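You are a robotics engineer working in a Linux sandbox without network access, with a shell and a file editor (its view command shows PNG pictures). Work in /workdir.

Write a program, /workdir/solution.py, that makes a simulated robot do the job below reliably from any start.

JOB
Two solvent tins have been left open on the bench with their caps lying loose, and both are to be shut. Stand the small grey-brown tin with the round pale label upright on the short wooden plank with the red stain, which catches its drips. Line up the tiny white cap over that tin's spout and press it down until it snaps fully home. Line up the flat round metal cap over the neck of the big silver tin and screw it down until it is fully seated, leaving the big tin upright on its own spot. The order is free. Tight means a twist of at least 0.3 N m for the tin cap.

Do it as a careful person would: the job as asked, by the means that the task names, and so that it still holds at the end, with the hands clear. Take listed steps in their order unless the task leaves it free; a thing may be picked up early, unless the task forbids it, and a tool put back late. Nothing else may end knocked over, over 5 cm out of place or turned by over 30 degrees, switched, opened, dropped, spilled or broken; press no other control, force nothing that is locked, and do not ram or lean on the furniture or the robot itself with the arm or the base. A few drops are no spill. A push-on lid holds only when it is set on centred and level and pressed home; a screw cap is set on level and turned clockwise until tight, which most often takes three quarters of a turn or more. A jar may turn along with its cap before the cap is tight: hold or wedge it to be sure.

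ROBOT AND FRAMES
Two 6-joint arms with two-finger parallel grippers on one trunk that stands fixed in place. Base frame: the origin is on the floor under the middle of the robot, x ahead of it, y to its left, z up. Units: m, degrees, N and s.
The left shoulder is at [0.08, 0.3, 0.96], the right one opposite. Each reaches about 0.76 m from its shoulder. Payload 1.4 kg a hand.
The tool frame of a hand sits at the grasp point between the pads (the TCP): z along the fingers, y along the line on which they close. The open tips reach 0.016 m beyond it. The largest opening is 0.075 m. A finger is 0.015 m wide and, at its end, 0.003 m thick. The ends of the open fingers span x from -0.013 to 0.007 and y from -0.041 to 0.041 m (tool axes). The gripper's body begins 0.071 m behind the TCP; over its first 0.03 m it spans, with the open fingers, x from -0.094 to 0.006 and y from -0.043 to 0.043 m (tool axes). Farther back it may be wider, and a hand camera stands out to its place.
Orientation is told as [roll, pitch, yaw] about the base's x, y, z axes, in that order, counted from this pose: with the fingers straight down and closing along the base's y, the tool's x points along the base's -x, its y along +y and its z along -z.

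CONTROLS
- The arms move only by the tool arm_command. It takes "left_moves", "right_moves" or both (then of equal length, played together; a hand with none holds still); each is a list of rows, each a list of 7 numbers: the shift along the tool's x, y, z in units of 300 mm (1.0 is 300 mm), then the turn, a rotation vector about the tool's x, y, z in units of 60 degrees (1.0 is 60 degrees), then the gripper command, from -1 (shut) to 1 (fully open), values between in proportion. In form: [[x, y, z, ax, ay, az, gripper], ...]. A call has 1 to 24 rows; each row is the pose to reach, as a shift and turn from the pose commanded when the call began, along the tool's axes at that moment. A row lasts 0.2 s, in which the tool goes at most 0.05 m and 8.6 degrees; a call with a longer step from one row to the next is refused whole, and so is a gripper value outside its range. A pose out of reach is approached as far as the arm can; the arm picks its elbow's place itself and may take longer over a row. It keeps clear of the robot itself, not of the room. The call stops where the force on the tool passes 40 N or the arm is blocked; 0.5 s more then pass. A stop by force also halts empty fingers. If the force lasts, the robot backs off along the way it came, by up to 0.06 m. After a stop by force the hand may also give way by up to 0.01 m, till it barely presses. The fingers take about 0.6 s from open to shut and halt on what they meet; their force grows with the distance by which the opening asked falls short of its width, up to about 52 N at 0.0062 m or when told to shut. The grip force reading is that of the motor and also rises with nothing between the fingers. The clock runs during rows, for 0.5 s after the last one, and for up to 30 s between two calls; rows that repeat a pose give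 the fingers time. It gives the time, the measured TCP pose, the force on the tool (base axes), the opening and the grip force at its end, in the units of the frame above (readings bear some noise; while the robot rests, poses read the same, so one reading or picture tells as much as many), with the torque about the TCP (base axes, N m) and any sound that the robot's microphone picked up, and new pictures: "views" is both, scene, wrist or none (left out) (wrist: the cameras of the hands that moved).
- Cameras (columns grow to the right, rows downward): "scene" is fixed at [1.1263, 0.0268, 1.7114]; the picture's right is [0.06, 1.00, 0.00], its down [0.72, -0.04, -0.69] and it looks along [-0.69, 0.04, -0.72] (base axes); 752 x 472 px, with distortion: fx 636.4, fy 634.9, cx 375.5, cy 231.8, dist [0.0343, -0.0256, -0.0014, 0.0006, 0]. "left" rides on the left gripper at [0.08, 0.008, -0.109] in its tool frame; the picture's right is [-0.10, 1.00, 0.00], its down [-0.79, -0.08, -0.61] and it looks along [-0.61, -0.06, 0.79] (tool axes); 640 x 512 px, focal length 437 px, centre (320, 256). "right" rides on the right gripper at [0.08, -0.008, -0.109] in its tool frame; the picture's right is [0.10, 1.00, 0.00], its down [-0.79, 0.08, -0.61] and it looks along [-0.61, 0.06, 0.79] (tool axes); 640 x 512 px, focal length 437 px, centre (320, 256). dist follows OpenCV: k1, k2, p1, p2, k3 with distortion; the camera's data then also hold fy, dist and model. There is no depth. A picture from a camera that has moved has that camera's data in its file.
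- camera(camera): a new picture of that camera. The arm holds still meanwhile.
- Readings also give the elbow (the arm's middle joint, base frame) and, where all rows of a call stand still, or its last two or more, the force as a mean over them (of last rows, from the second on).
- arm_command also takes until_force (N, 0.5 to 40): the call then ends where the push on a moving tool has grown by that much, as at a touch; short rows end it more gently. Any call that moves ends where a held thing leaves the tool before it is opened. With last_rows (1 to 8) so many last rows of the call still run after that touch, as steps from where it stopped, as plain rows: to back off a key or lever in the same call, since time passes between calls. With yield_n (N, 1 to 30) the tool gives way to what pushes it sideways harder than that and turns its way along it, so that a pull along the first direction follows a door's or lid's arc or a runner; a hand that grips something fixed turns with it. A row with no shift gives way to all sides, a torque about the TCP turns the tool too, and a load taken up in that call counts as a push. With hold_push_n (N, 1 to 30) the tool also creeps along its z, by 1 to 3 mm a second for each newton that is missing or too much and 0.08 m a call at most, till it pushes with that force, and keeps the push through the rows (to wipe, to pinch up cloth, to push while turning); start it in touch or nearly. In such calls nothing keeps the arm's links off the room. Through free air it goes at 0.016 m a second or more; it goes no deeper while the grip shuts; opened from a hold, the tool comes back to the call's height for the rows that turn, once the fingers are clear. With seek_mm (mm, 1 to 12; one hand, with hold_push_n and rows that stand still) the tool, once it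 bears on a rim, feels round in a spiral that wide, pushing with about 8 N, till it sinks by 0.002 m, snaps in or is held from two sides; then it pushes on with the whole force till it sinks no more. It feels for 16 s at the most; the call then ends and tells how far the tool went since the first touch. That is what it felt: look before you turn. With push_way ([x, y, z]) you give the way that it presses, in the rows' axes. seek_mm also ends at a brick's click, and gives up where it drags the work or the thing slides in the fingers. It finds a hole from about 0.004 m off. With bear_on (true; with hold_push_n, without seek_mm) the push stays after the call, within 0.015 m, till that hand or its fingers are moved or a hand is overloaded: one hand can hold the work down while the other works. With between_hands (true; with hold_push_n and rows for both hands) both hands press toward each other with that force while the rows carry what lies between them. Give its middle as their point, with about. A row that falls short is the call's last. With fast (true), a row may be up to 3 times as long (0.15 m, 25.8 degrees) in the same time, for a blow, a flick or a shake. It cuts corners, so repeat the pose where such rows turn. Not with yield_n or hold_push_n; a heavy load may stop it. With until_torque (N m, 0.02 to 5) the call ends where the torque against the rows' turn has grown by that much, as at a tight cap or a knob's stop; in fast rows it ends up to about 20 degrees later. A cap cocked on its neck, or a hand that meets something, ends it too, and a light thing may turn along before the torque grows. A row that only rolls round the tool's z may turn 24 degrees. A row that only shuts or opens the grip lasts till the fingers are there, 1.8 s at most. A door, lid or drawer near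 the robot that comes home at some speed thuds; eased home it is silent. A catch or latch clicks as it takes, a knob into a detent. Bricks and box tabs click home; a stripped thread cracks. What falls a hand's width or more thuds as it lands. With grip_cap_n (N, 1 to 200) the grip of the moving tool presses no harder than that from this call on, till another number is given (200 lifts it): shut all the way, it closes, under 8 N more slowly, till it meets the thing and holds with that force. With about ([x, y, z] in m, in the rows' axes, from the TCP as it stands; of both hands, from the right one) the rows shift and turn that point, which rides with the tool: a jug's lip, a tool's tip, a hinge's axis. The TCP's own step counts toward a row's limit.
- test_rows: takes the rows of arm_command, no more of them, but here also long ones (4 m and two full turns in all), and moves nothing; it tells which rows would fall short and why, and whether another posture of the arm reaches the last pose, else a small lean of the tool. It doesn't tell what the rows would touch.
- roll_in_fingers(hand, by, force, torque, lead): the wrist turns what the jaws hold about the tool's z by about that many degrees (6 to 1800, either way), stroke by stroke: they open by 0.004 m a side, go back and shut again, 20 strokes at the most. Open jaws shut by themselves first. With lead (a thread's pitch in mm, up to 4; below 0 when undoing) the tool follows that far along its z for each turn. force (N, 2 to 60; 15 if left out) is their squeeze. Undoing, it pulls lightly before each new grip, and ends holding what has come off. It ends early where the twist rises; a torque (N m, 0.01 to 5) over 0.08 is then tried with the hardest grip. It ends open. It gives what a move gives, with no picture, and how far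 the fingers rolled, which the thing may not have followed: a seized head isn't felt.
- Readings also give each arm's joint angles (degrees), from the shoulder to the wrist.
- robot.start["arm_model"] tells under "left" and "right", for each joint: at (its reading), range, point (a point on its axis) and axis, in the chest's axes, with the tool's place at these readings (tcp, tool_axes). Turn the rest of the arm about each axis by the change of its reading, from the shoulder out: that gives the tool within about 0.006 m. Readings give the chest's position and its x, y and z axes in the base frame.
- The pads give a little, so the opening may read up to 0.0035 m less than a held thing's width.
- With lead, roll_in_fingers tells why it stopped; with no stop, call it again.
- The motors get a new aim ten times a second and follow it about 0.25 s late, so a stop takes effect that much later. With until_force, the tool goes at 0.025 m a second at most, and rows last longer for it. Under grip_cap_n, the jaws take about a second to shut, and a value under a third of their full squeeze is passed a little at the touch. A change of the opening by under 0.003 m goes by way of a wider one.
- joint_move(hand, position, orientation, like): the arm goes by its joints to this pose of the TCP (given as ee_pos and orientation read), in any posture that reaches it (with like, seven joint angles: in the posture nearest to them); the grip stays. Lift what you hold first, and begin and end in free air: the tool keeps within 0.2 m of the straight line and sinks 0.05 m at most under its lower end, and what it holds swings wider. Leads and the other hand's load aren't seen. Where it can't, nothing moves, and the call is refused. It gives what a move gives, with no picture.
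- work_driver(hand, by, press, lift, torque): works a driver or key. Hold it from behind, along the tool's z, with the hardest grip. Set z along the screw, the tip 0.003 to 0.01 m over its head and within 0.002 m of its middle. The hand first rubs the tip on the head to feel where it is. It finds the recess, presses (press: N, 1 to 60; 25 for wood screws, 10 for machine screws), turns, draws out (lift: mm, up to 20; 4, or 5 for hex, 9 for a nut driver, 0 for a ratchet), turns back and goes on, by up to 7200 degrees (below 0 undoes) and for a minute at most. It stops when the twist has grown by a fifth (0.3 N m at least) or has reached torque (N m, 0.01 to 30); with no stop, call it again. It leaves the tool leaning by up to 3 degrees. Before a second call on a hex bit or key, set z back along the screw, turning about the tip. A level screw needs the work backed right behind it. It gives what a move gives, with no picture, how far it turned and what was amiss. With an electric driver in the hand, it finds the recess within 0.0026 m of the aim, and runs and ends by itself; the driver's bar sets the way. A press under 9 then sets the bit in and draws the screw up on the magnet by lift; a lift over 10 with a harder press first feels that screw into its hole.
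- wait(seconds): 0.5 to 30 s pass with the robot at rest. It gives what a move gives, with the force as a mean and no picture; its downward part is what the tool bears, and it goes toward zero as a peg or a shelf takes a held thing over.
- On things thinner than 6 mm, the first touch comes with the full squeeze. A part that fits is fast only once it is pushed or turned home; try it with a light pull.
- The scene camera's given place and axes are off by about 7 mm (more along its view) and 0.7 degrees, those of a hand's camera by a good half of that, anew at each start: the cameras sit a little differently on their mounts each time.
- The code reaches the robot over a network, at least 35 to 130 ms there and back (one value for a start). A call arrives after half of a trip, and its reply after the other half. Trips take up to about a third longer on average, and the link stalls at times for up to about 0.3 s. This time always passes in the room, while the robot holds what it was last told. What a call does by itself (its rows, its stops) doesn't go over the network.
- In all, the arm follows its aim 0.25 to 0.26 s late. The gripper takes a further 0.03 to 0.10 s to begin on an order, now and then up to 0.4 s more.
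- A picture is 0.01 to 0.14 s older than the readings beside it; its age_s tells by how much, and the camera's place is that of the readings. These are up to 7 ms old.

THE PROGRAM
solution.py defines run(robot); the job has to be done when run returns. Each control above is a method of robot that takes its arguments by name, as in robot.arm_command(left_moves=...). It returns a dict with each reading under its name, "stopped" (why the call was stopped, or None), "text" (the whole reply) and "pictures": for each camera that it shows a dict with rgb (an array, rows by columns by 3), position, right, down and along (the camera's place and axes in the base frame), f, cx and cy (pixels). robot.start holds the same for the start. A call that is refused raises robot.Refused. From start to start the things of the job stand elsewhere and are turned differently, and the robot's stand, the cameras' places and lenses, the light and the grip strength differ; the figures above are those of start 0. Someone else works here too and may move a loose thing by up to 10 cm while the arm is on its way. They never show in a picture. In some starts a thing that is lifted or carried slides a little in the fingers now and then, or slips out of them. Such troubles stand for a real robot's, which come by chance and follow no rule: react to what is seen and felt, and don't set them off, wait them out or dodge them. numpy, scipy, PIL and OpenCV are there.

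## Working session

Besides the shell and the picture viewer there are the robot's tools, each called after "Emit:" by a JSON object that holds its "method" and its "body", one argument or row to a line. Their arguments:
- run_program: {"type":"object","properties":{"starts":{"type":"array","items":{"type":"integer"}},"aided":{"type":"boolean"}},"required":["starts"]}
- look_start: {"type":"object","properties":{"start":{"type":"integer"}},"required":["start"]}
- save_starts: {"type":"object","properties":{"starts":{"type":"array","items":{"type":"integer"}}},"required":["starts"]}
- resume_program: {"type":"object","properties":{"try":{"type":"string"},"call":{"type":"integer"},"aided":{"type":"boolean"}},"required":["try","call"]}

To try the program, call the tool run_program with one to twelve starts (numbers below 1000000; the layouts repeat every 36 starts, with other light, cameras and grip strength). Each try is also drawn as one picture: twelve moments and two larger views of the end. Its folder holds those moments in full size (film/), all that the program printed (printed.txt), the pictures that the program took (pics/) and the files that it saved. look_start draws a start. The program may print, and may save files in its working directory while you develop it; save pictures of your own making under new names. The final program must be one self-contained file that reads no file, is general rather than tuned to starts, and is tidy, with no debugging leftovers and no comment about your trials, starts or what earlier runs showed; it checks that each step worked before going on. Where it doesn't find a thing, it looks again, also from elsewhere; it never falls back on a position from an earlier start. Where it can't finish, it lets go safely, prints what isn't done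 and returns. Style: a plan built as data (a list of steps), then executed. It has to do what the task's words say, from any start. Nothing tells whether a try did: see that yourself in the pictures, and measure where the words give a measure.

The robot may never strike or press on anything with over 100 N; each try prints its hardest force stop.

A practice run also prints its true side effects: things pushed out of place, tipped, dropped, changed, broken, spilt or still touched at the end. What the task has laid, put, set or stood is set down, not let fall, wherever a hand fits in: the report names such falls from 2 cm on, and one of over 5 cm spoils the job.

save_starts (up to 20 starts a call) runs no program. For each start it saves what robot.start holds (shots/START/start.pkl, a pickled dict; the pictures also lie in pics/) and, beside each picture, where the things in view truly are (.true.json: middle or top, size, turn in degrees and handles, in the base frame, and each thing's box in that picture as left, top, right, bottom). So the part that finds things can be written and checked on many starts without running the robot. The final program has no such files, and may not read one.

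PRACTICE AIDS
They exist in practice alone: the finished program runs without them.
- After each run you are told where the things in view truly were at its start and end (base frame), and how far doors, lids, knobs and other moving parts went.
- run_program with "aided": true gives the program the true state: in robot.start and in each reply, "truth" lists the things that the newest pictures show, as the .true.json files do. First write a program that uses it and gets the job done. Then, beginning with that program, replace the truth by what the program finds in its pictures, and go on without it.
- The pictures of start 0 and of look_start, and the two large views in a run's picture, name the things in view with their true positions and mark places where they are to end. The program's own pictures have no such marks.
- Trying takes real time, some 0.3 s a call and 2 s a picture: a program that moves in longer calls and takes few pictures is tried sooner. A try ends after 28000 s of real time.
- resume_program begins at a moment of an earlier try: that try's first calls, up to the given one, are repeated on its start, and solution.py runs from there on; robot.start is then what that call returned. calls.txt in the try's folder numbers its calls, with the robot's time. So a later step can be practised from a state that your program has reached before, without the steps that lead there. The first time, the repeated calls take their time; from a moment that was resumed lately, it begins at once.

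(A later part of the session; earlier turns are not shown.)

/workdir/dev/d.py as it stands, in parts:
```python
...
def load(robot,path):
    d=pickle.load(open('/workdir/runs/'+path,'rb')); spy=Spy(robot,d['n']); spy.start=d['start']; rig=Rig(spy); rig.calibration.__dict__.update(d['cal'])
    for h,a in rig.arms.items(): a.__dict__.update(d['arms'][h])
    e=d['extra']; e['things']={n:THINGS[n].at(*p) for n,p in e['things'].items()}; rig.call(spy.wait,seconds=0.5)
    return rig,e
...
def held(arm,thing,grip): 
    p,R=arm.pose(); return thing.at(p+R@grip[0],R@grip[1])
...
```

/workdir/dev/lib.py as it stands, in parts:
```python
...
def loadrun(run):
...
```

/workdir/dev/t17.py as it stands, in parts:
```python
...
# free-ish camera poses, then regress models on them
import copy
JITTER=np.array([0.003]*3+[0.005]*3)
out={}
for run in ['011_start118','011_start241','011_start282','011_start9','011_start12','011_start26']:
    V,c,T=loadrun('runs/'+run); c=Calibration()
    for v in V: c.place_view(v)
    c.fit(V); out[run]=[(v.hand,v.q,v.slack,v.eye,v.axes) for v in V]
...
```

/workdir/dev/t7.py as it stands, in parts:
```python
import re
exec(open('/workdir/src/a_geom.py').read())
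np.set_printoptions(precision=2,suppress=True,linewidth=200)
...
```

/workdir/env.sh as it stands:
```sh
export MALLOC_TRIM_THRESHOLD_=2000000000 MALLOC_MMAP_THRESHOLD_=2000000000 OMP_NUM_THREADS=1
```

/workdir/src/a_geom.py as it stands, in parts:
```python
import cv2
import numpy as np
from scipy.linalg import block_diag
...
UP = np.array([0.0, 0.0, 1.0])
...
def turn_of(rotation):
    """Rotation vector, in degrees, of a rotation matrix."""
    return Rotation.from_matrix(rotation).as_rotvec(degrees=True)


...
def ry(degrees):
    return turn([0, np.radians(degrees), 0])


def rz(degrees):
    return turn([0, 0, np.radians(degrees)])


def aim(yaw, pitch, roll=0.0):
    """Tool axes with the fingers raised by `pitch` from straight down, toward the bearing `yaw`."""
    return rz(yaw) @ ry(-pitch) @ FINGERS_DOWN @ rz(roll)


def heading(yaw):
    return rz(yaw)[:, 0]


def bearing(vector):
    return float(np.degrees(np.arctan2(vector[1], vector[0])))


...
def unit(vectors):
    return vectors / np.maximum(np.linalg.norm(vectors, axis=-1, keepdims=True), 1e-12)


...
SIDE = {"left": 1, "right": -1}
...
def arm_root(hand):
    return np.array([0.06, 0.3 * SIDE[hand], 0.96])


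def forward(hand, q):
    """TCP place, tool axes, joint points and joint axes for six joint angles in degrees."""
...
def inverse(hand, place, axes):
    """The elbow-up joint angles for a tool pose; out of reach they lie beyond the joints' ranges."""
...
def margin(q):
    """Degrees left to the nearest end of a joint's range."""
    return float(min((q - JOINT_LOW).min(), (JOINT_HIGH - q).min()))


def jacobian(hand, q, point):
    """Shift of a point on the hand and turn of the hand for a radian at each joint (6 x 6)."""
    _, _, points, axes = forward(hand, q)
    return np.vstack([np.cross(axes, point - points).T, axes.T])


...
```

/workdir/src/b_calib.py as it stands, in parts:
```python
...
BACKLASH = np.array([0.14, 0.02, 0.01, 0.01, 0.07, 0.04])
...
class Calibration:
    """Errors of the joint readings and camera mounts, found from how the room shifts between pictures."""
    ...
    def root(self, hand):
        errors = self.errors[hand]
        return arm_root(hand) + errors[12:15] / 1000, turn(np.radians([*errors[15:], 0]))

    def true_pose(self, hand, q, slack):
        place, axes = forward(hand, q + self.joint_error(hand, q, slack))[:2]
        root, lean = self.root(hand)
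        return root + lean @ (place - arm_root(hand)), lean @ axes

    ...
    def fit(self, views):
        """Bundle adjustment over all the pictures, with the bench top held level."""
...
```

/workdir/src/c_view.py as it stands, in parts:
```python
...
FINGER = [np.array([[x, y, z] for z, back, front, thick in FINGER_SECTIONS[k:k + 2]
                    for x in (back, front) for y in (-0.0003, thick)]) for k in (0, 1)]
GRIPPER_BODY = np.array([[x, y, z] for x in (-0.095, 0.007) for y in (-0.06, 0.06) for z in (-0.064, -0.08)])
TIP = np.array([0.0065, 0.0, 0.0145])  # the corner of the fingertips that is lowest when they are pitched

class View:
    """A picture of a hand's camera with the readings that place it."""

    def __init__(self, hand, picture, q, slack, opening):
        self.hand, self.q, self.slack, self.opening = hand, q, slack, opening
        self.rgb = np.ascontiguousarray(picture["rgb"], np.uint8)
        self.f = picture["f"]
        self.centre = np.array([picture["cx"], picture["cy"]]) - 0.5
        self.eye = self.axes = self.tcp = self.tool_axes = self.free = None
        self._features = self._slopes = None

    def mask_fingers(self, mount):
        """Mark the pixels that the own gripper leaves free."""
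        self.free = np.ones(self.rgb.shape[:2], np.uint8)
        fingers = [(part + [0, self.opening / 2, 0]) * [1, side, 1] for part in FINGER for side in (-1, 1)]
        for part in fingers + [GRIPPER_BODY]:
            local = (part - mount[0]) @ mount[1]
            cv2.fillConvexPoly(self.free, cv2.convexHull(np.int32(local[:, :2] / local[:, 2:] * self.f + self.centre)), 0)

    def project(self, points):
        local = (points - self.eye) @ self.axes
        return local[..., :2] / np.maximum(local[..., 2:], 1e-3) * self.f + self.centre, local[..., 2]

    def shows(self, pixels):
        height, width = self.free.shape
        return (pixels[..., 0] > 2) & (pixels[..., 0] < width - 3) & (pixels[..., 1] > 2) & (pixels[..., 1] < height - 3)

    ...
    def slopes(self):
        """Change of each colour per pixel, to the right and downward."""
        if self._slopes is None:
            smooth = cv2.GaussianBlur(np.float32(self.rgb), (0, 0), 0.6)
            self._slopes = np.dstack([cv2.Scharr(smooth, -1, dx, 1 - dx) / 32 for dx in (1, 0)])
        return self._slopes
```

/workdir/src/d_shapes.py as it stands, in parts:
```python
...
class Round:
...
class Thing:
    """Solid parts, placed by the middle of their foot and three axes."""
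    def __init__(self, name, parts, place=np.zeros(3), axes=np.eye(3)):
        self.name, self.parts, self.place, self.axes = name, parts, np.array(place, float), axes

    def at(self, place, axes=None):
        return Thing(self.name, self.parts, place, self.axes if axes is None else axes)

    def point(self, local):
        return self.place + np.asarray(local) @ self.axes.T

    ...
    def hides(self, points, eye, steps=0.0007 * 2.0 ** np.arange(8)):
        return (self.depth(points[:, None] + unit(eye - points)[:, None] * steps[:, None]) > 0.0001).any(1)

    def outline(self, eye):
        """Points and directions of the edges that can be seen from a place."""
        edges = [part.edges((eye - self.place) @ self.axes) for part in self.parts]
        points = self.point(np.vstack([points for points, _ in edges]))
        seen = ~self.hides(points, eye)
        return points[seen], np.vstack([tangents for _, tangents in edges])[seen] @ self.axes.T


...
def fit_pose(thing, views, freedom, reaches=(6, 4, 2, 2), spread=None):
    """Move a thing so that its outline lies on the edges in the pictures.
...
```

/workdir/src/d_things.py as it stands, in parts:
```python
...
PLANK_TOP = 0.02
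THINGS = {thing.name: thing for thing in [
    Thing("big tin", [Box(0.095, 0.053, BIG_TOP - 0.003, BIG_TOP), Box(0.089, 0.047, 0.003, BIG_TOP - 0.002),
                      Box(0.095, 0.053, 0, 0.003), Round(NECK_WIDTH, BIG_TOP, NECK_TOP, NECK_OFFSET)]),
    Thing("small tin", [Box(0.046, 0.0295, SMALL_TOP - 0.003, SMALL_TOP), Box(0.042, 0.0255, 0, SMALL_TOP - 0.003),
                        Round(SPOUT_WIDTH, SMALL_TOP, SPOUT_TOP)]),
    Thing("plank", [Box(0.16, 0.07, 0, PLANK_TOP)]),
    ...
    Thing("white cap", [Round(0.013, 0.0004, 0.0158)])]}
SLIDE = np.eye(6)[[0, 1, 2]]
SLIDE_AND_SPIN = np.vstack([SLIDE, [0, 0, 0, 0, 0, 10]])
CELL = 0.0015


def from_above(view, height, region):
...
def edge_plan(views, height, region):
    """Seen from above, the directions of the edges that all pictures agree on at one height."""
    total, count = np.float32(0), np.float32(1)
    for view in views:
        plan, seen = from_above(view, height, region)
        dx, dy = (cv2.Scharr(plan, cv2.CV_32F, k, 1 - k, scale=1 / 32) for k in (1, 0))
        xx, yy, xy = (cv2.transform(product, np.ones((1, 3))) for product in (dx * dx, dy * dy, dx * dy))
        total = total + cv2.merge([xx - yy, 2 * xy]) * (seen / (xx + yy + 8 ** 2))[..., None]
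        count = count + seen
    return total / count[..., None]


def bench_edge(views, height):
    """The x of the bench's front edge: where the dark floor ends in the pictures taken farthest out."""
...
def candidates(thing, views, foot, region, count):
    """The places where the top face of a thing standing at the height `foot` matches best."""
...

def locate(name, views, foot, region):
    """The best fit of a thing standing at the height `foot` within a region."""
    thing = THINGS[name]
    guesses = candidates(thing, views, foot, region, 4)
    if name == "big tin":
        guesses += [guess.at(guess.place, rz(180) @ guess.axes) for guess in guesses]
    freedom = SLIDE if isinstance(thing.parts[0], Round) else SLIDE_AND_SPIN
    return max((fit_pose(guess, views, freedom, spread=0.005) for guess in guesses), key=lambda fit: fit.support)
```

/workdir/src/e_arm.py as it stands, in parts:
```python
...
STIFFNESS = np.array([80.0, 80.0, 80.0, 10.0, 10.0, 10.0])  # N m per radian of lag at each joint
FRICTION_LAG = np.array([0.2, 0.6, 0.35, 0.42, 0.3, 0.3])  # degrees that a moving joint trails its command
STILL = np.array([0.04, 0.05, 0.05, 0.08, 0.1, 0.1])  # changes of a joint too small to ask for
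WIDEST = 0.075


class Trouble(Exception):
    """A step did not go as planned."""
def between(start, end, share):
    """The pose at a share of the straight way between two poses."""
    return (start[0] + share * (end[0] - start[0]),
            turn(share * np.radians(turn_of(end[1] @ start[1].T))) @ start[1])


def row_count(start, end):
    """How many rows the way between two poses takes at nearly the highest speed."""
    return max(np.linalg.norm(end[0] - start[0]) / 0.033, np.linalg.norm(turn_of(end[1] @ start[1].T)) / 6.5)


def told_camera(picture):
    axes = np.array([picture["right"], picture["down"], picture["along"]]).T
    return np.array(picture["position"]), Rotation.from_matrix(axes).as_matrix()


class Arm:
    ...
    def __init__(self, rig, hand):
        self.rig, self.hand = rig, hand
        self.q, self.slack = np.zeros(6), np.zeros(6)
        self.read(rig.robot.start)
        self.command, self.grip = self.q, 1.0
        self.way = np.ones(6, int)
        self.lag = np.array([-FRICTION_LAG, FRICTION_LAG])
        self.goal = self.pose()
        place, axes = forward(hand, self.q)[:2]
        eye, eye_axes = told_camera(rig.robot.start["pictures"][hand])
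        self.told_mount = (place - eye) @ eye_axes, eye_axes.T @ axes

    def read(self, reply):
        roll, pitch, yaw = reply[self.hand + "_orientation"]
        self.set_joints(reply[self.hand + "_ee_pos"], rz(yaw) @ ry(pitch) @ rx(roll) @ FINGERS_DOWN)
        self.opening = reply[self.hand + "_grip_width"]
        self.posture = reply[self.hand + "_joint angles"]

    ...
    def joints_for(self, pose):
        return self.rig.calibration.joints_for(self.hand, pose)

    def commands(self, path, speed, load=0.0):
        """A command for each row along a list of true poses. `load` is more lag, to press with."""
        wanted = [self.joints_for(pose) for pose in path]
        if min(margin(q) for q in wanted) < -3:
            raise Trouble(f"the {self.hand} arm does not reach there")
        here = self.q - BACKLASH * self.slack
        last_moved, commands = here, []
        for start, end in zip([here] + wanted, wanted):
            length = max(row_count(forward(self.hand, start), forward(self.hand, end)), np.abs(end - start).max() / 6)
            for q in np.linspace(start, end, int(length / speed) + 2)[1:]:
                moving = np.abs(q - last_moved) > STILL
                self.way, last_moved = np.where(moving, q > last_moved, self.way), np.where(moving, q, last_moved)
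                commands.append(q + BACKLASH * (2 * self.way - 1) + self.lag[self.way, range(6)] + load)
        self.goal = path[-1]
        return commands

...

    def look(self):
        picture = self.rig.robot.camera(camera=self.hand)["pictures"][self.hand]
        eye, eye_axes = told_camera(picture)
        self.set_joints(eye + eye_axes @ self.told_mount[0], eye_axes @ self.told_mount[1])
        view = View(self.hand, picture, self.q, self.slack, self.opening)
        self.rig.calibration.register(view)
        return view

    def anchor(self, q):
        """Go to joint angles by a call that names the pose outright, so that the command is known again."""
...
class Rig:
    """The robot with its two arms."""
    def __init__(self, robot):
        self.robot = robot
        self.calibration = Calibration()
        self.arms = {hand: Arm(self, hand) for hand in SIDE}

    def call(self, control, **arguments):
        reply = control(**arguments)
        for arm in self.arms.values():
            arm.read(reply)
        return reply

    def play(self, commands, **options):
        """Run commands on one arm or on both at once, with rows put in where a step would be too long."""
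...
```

```bash
cd /workdir; . env.sh; python3 - <<'E'
s=open('src/a_geom.py').read()
s=s.replace("import cv2\n","import copy\nfrom collections import Counter, namedtuple\nfrom itertools import product\n\nimport cv2\n",1)
open('src/a_geom.py','w').write(s)

s=open('src/c_view.py').read()
s=s.replace('''        fingers = [(part + [0, self.opening / 2, 0]) * [1, side, 1] for part in FINGER for side in (-1, 1)]
        for part in fingers + [GRIPPER_BODY]:
            local = (part - mount[0]) @ mount[1]
            cv2.fillConvexPoly(self.free, cv2.convexHull(np.int32(local[:, :2] / local[:, 2:] * self.f + self.centre)), 0)
''','''        for part in finger_parts(self.opening, 1) + finger_parts(self.opening, -1) + [GRIPPER_BODY]:
            local = (part - mount[0]) @ mount[1]
            self.cover(local[:, :2] / local[:, 2:] * self.f + self.centre)

    def cover(self, pixels):
        cv2.fillConvexPoly(self.free, cv2.convexHull(np.int32(np.round(np.clip(pixels, -9999, 9999)))), 0)

    def behind(self, solids):
        """The same picture without the parts that some solids, each given by its corners, hide."""
        self.slopes()
        view = copy.copy(self)
        view.free = self.free.copy()
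        for corners in solids:
            view.cover(self.project(corners)[0])
        return view
''')
s=s.replace('''

class View:''','''

def finger_parts(opening, side):
    return [(part + [0, opening / 2, 0]) * [1, side, 1] for part in FINGER]


class View:''')
open('src/c_view.py','w').write(s)

s=open('src/d_shapes.py').read()
s=s.replace("self.name, self.parts, self.place, self.axes = name, parts, np.array(place, float), axes\n","self.name, self.parts, self.place, self.axes = name, parts, np.array(place, float), axes\n        self.support = 0.0  # the share of its outline that the pictures bear out\n")
s+='''

def across_sight(view, point):
    """The level and the upright direction across the line of sight to a point."""
    sight = unit(point - view.eye)
    level = unit(np.cross(UP, sight))
    return np.array([level, np.cross(sight, level)])


def match(thing, view, reach):
    """Shift a thing across the line of sight, by up to `reach`, to where its outline suits a picture best."""
    points, tangents = thing.outline(view.eye)
    pixels = view.project(points)[0]
    along = unit(view.project(points + 0.001 * tangents)[0] - pixels)
    centre, ways = points.mean(0), across_sight(view, points.mean(0))
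    middle, depth = view.project(centre)
    if depth < 0.05 or not view.shows(middle):
        return thing.at(thing.place)
    steps = np.linspace(-reach, reach, 2 * int(reach * view.f / depth + 1) + 1)
    shifts = np.stack(np.meshgrid(steps, steps), -1).reshape(-1, 2) @ ways
    grid = np.float32(pixels[:, None] + view.project(centre + shifts)[0] - middle)
    slope = cv2.remap(view.slopes(), grid, None, cv2.INTER_LINEAR).reshape(len(points), -1, 2, 3)
    square = [(np.einsum("nk,nmkc->nmc", way, slope) ** 2).sum(-1) for way in (along[:, ::-1] * [1, -1], along)]
    strength, clear = np.maximum(square[0] - 2 * square[1], 0), view.clear(grid)
    score = (clear * strength / (strength + square[1] + 8 ** 2)).sum(0) / np.maximum(clear.sum(0), 16)
    best = np.argmax(score * (1 - 0.15 * (shifts ** 2).sum(1) / reach ** 2))
    found = fit_pose(thing.at(thing.place + shifts[best]), [view], np.c_[ways, np.zeros((2, 3))], (2, 2), 0.001)
    found.support = float(score[best])
    return found
'''
open('src/d_shapes.py','w').write(s)

s=open('src/d_things.py').read()
s=s.replace("for product in (dx * dx, dy * dy, dx * dy))","for square in (dx * dx, dy * dy, dx * dy))").replace("cv2.transform(product,","cv2.transform(square,")
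s=s.replace("SLIDE = np.eye(6)",'''TIN_OF = {"white cap": "small tin", "metal cap": "big tin"}
SEAT_HEIGHT = {"white cap": 0.0005, "metal cap": 0.003}  # of a cap's foot over its tin's top
SLIDE = np.eye(6)''')
a=s.index('def locate')
s=s[:a]+'''def best_of(fits):
    return max(fits, key=lambda fit: fit.support)


def locate(name, views, foot, region):
    """The best fit of a thing standing at the height `foot` within a region."""
    thing = THINGS[name]
    freedom = SLIDE if isinstance(thing.parts[0], Round) else SLIDE_AND_SPIN
    return best_of(fit_pose(guess, views, freedom, spread=0.005) for guess in candidates(thing, views, foot, region, 4))


def around(thing, reach):
    return [(middle - reach, middle + reach) for middle in thing.place[:2]]


def mouth_of(tin):
    """A tin's neck or spout as a thing of its own, placed by the middle of its top."""
    part = tin.parts[-1]
    return Thing("mouth", [Round(2 * part.radius, -2 * part.half_height, 0)],
                 tin.point([part.middle[0], 0, part.top]), tin.axes)


def seated(name, tin):
    """A cap where it sits on its tin."""
    return THINGS[name].at(tin.point([tin.parts[-1].middle[0], 0, tin.parts[0].top + SEAT_HEIGHT[name]]))


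def find_things(views, bench):
    """Each thing that the pictures show, by its name."""
    found = {name: locate(name, views, bench, WORK_REGION) for name in THINGS}
    plank, tin = found["plank"], found["big tin"]

    def neck_support(tin):
        return max(fit_pose(part, views, SLIDE, (4, 2), 0.002).support for part in (mouth_of(tin), seated("metal cap", tin)))

    found["big tin"] = fit_pose(max(tin, tin.at(tin.place, rz(180) @ tin.axes), key=neck_support), views, SLIDE_AND_SPIN, (3, 2))
    found["small tin"] = best_of([found["small tin"], locate("small tin", views, bench + PLANK_TOP, around(plank, 0.09))])
    for name, tin_name in TIN_OF.items():
        found[name] = best_of([found[name], locate(name, views, bench + PLANK_TOP, around(plank, 0.09)),
                               fit_pose(seated(name, found[tin_name]), views, SLIDE, (4, 2, 2), 0.003)])
    return {name: thing for name, thing in found.items() if thing.support > 0.3}
'''
s=s.replace("CELL = 0.0015\n","CELL = 0.0015\nWORK_REGION = ((0.34, 0.88), (-0.5, 0.58))\n")
open('src/d_things.py','w').write(s)

s=open('src/e_arm.py').read()
a=s.index('    def commands('); b=s.index('    def look(')
s=s[:a]+'''    def pressing(self, q, force):
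        """The lag at each joint with which the fingertips press down with a force, as far as the wrist bears it."""
        place, axes = forward(self.hand, q)[:2]
        lag = -np.degrees(force * jacobian(self.hand, q, place + axes @ TIP)[2] / STIFFNESS)
        return lag / max(1.0, np.abs(lag).max() / GREATEST_LAG)

    def commands(self, path, speed, force=0.0):
        """A command for each row along a list of true poses."""
        wanted = [self.joints_for(pose) for pose in path]
        if min(margin(q) for q in wanted) < -3:
            raise Trouble(f"the {self.hand} arm does not reach there")
        here = self.q - BACKLASH * self.slack
        last_moved, commands = here, []
        for start, end in zip([here] + wanted, wanted):
            length = max(row_count(forward(self.hand, start), forward(self.hand, end)), np.abs(end - start).max() / 6)
            for q in np.linspace(start, end, int(length / speed) + 2)[1:]:
                moving = np.abs(q - last_moved) > STILL
                self.way, last_moved = np.where(moving, q > last_moved, self.way), np.where(moving, q, last_moved)
                lead = BACKLASH * (2 * self.way - 1) + self.lag[self.way, range(6)]
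                commands.append(q + lead + (self.pressing(q, force) if force else 0))
        self.goal = path[-1]
        return commands

    def rows(self, commands):
        place, axes = forward(self.hand, self.command)[:2]
        poses = [forward(self.hand, q)[:2] for q in commands]
        return [np.r_[(to - place) @ axes / 0.3, turn_of(axes.T @ to_axes) / 60, self.grip].tolist()
                for to, to_axes in poses]

    def follow(self, path, speed=0.5, free=True, force=0.0, keep=NO_JOINTS):
        """Go through true poses, pressing down with `force` and leaving the joints in `keep` as they are.
        After a move that meets nothing, the lag of the joints is learnt."""
        before = self.joints_for(self.pose())
        self.rig.play({self: [np.where(keep, self.command, q) for q in self.commands(path, speed, force)]})
        if free and not force:
            moved = (np.abs(self.joints_for(self.goal) - before) > STILL) & ~keep
            lag = np.clip(self.command - self.q, -2.5 * FRICTION_LAG, 2.5 * FRICTION_LAG)
            self.lag[self.way, range(6)] += 0.3 * moved * (lag - self.lag[self.way, range(6)])

    def line(self, place, axes=None, speed=0.5, **how):
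        end = np.asarray(place, float), self.goal[1] if axes is None else axes
        self.follow(straight(self.goal, end, speed), 2 * speed, **how)

    def shift(self, by, speed=0.5, **how):
        self.line(self.goal[0] + by, speed=speed, **how)

    def settle(self, across=0.0015, height=0.0015):
        for _ in range(3):
            miss = self.pose()[0] - self.goal[0]
            if np.hypot(*miss[:2]) < across and abs(miss[2]) < height:
                break
            self.follow([self.goal])

    def open_to(self, width):
        self.grip = 2 * min(width, WIDEST) / WIDEST - 1
        self.rig.play({self: [self.command]})

    def shut(self, force):
        self.grip = -1.0
        self.rig.play({self: [self.command] * 4}, grip_cap_n=force)

    def carried(self):
        """The thing in the hand, where it is now."""
        place, axes = self.pose()
        return self.held.at(place + axes @ self.held.place, axes @ self.held.axes)

    def hold(self, thing):
        place, axes = self.pose()
        self.held = thing.at((thing.place - place) @ axes, axes.T @ thing.axes)

'''+s[b:]
s=s.replace("WIDEST = 0.075\n","GREATEST_LAG = 10.3\nNO_JOINTS = np.zeros(6, bool)\nWIDEST = 0.075\n")
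s=s.replace('''def told_camera''','''def straight(start, end, speed):
    count = int(row_count(start, end) / speed) + 1
    return [between(start, end, (k + 1) / count) for k in range(count)]


def told_camera''')
s=s.replace("self.command, self.grip = self.q, 1.0\n","self.command, self.grip, self.held = self.q, 1.0, None\n")
s=s.replace('''        self.posture = reply''','''        self.twist = reply[self.hand + "_wrist_torque"][2]
        self.posture = reply''')
s=s.replace('''        self.calibration = Calibration()
''','''        self.calibration = Calibration()
        self.sounds = []
''')
s=s.replace('''            arm.read(reply)
        return reply''','''            arm.read(reply)
        self.sounds += [line for line in reply["text"].splitlines() if line.startswith("heard")]
        return reply''')
open('src/e_arm.py','w').write(s)
E
cat > src/f_survey.py <<'E'


# ---------------------------------------------------------------- the room

# Poses of the left hand (x, y, z, yaw, pitch, roll); the right hand mirrors them.
REST = (0.30, 0.32, 1.10, 0, 30, 0)
SURVEY = np.array([(0.36, 0.33, 1.07, -40, 50, -30), (0.37, 0.31, 1.07, -35, 35, -80), (0.38, 0.13, 1.15, -65, 40, -80),
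                   (0.46, 0.21, 1.14, 0, 35, -60), (0.29, 0.15, 1.14, 5, 40, 0), (0.43, 0.22, 1.14, 25, 50, 80),
                   (0.54, 0.13, 1.19, -30, 50, 80), (0.49, 0.20, 1.20, -20, 40, 80), (0.46, 0.40, 1.16, -20, 50, 80)])
ELSEWHERE = np.array([-0.02, 0.04, 0.01, 12, 0, 0])

# The hand as balls in the tool frame (x, y, z, radius); a finger's y counts from its pad.
FINGER_BALLS = np.array([[x, y, z, radius] for xs, y, z, radius in [
    ((0.002, -0.009), 0.0015, 0.012, 0.004), ((-0.001, -0.015), 0.003, 0.0, 0.008),
    ((-0.005, -0.028), 0.004, -0.02, 0.012), ((-0.01, -0.05), 0.004, -0.045, 0.017)] for x in xs])
BODY_BALLS = np.array([[x, y, -0.085, 0.028] for x in (-0.02, -0.07) for y in (-0.022, 0.022)] + [
    [-0.044, 0, -0.125, 0.047], [-0.044, 0, -0.17, 0.045], [0.04, 0, -0.115, 0.022], [0.085, 0, -0.116, 0.027]])
DETOURS = [None, (0.0, 0.05), (0.06, 0.0), (0.05, 0.08), (0.03, 0.2), (0.14, 0.12), (0.1, 0.25)]  # back, up


def mirrored(hand, x, y, z, yaw, pitch, roll):
    side = SIDE[hand]
    return np.array([x, side * y, z]), aim(side * yaw, pitch, side * roll)


def outward(arm, point):
    """The bearing of a point from an arm's root."""
    return bearing(point - arm_root(arm.hand))


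def balls_of(arm, pose, opening):
    """Centres and radii of the balls that stand for an arm, and which of them are fingers or load."""
    tips = [(FINGER_BALLS + [0, opening / 2, 0, 0]) * [1, side, 1, 1] for side in (-1, 1)]
    if arm.held is not None:
        tips += [np.r_[arm.held.point([0, 0, height]), 0.027] for height in np.arange(0.027, arm.held.parts[0].top, 0.03)]
    balls = np.vstack(tips + [BODY_BALLS])
    joints = forward(arm.hand, inverse(arm.hand, *pose))[2]
    links = np.vstack([np.linspace(joints[2], joints[3], 6), (joints[3] + joints[4]) / 2])
    centres = np.vstack([pose[0] + balls[:, :3] @ pose[1].T, links])
    return centres, np.r_[balls[:, 3], [0.042] * len(links)], np.arange(len(centres)) < len(balls) - len(BODY_BALLS)


class Room:
    """What is known of the bench and the things on it, and how the arms get about among them."""

    def __init__(self, robot):
        self.rig = Rig(robot)
        self.arms = list(self.rig.arms.values())
        self.things = {}
        self.bench = self.edge = None

    def other(self, arm):
        return self.arms[arm is self.arms[0]]

    def gap(self, arm, pose, opening=None, near=()):
        """The least clearance of an arm in a pose. Its fingers may touch what `near` names."""
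        centres, radii, fingers = balls_of(arm, pose, arm.opening if opening is None else opening)
        gaps = {name: -thing.depth(centres) for name, thing in self.things.items()}
        gaps["bench"] = np.maximum(self.edge - centres[:, 0], centres[:, 2] - self.bench)
        other = self.other(arm)
        other_centres, other_radii, _ = balls_of(other, other.goal, other.opening)
        gaps["arm"] = (np.linalg.norm(centres[:, None] - other_centres, axis=2) - other_radii).min(1)
        return min((gap - radii)[~fingers if name in near else slice(None)].min() for name, gap in gaps.items())

    def allows(self, arm, pose, opening=None, near=(), gap=0.006, spare=4):
        """Whether an arm reaches a pose with degrees to spare at each joint, and clear of the room."""
        return margin(arm.joints_for(pose)) > spare and self.gap(arm, pose, opening, near) > gap

    def travel(self, arm, goal, speed=0.8):
        """Go to a pose by the shortest clear way out of a few; a load is carried in straight lines."""
        start = arm.goal

        def detour(pose, step):
            if step is None:
                return []
            place = pose[0] - step[0] * heading(outward(arm, pose[0])) + step[1] * UP
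            return [(np.minimum(place, [1, 1, self.bench + 0.27]), pose[1])]

        def leg(first, last):
            if arm.held is not None:
                return straight(first, last, 0.6)
            count = len(straight(first, last, 0.6))
            return [self.rig.calibration.true_pose(arm.hand, q, 0.0)
                    for q in np.linspace(arm.joints_for(first), arm.joints_for(last), count + 1)[1:]]

        ends = [(pose[0], self.gap(arm, pose)) for pose in (start, goal)]

        def clear(pose):
            needed = min([0.025] + [min(gap, 0.5 * gap) + 0.15 * np.linalg.norm(pose[0] - place) for place, gap in ends])
            return self.allows(arm, pose, gap=needed - 0.001, spare=-2)

        ways = [[start] + detour(start, leave) + detour(goal, arrive) + [goal] for leave, arrive in product(DETOURS, repeat=2)]
        for way in sorted(ways, key=lambda way: np.linalg.norm(np.diff([place for place, _ in way], axis=0), axis=1).sum()):
            if all(clear(pose) for pose in way[1:-1]):
                path = [pose for first, last in zip(way, way[1:]) for pose in leg(first, last)]
                if all(clear(pose) for pose in path):
                    return arm.follow(path, speed if arm.held is None else 0.5)
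        raise Trouble(f"the {arm.hand} arm has no clear way")

    def rest(self, arm):
        pose = mirrored(arm.hand, *REST)
        if np.linalg.norm(arm.pose()[0] - pose[0]) > 0.03:
            self.travel(arm, pose)
            arm.anchor(arm.command)
        if arm.grip < 1 and arm.held is None:
            arm.open_to(WIDEST)

    def raise_arms(self):
        for arm in self.arms:
            arm.shift([-0.02, 0, 0.12], 0.7, free=False)
            arm.anchor(inverse(arm.hand, *mirrored(arm.hand, *REST)))

    def survey(self, poses):
        """Pictures from both hands along a tour of poses above the bench."""
        views = []
        for pose in list(poses) + [REST]:
            self.rig.play({arm: arm.commands([mirrored(arm.hand, *pose)] * 2, 1.0) for arm in self.arms})
            if pose is not REST:
                views += [arm.look() for arm in self.arms]
        return views

    def look_round(self):
        """Find all the things; where one is missing, look again from elsewhere."""
        views = []
        for arm in self.arms:
            self.rest(arm)
        for poses in SURVEY, SURVEY + ELSEWHERE:
            views += self.survey(poses)
            if self.bench is None and self.rig.calibration.fit(views):
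                self.bench = self.rig.calibration.bench
                self.edge = bench_edge(views, self.bench)
                for arm in self.arms:
                    arm.goal = arm.pose()
            if self.bench is not None:
                self.things = find_things(views, self.bench)
            if len(self.things) == len(THINGS):
                break

    def confirm(self, arm, name):
        """Look whether a thing is still in its place, and take over its sideways shift."""
        view, thing = self.unhidden(arm.look()), self.things[name]
        seen = match(thing, view, 0.005)
        if seen.support < 0.25:
            raise Trouble(f"the {name} is not where it was seen")
        level = across_sight(view, thing.place)[0]
        shift = level * (level @ (seen.place - thing.place))
        self.things[name] = thing.at(thing.place + shift)
        return shift

    def unhidden(self, view, loads=True):
        """A picture without what the other hand's nearer finger, or a thing in a hand, hides."""
        solids = []
        for arm in self.arms:
            place, axes = arm.pose()
            if arm.hand != view.hand:
                side = np.sign((view.eye - place) @ axes[:, 1])
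                solids += [place + part @ axes.T for part in finger_parts(arm.opening, side)]
            if loads and arm.held is not None:
                solids.append(arm.carried().outline(view.eye)[0])
        return view.behind([corners for corners in solids if view.project(corners)[1].min() > 0.02])

    def watch(self, arm, point, sideways):
        """Bring a hand's camera to where it sees a point from the side, as nearly along `sideways` as it can."""
        offset, mount = self.rig.calibration.mount(arm.hand)
        sideways = sideways * np.sign(sideways[1]) * SIDE[arm.hand]
        places = product((0, 15, 30, 45, 60), (0.21, 0.25, 0.3, 0.36, 0.44), (14, 26))
        for skew_by, distance, rise in sorted(places, key=lambda p: p[1] / np.cos(np.radians(p[0])) + 0.001 * p[2]):
            sight = rz(bearing(-sideways) + SIDE[arm.hand] * skew_by) @ ry(rise)[:, 0]
            eye = point - distance * sight
            line = np.linspace(eye, point - 0.06 * sight, 20)
            if any(thing.depth(line).max() > -0.02 for thing in self.things.values()):
                continue
            for swing, pitch in product((0, 12, 22), (30, 42, 54)):
                axes = aim(bearing(sight) + SIDE[arm.hand] * swing, pitch)
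                pose, ray = (eye - axes @ offset, axes), sight @ axes @ mount
                if -0.1 < -ray[1] / ray[2] + 0.25 < 0.7 and self.allows(arm, pose, gap=0.03):
                    return self.travel(arm, pose)
        raise Trouble(f"the {arm.hand} hand finds no place to watch from")
E
python3 - <<'E'
exec(open('/workdir/dev/lib.py').read())
V,c,T=loadrun('runs/011_start26'); v=V[0]
cv2.imwrite('pics/a.png',np.hstack([v.rgb[:,:,::-1],v.rgb[:,:,::-1]*v.free[...,None]])[::2,::2])
E
```

```text
(no output)
```

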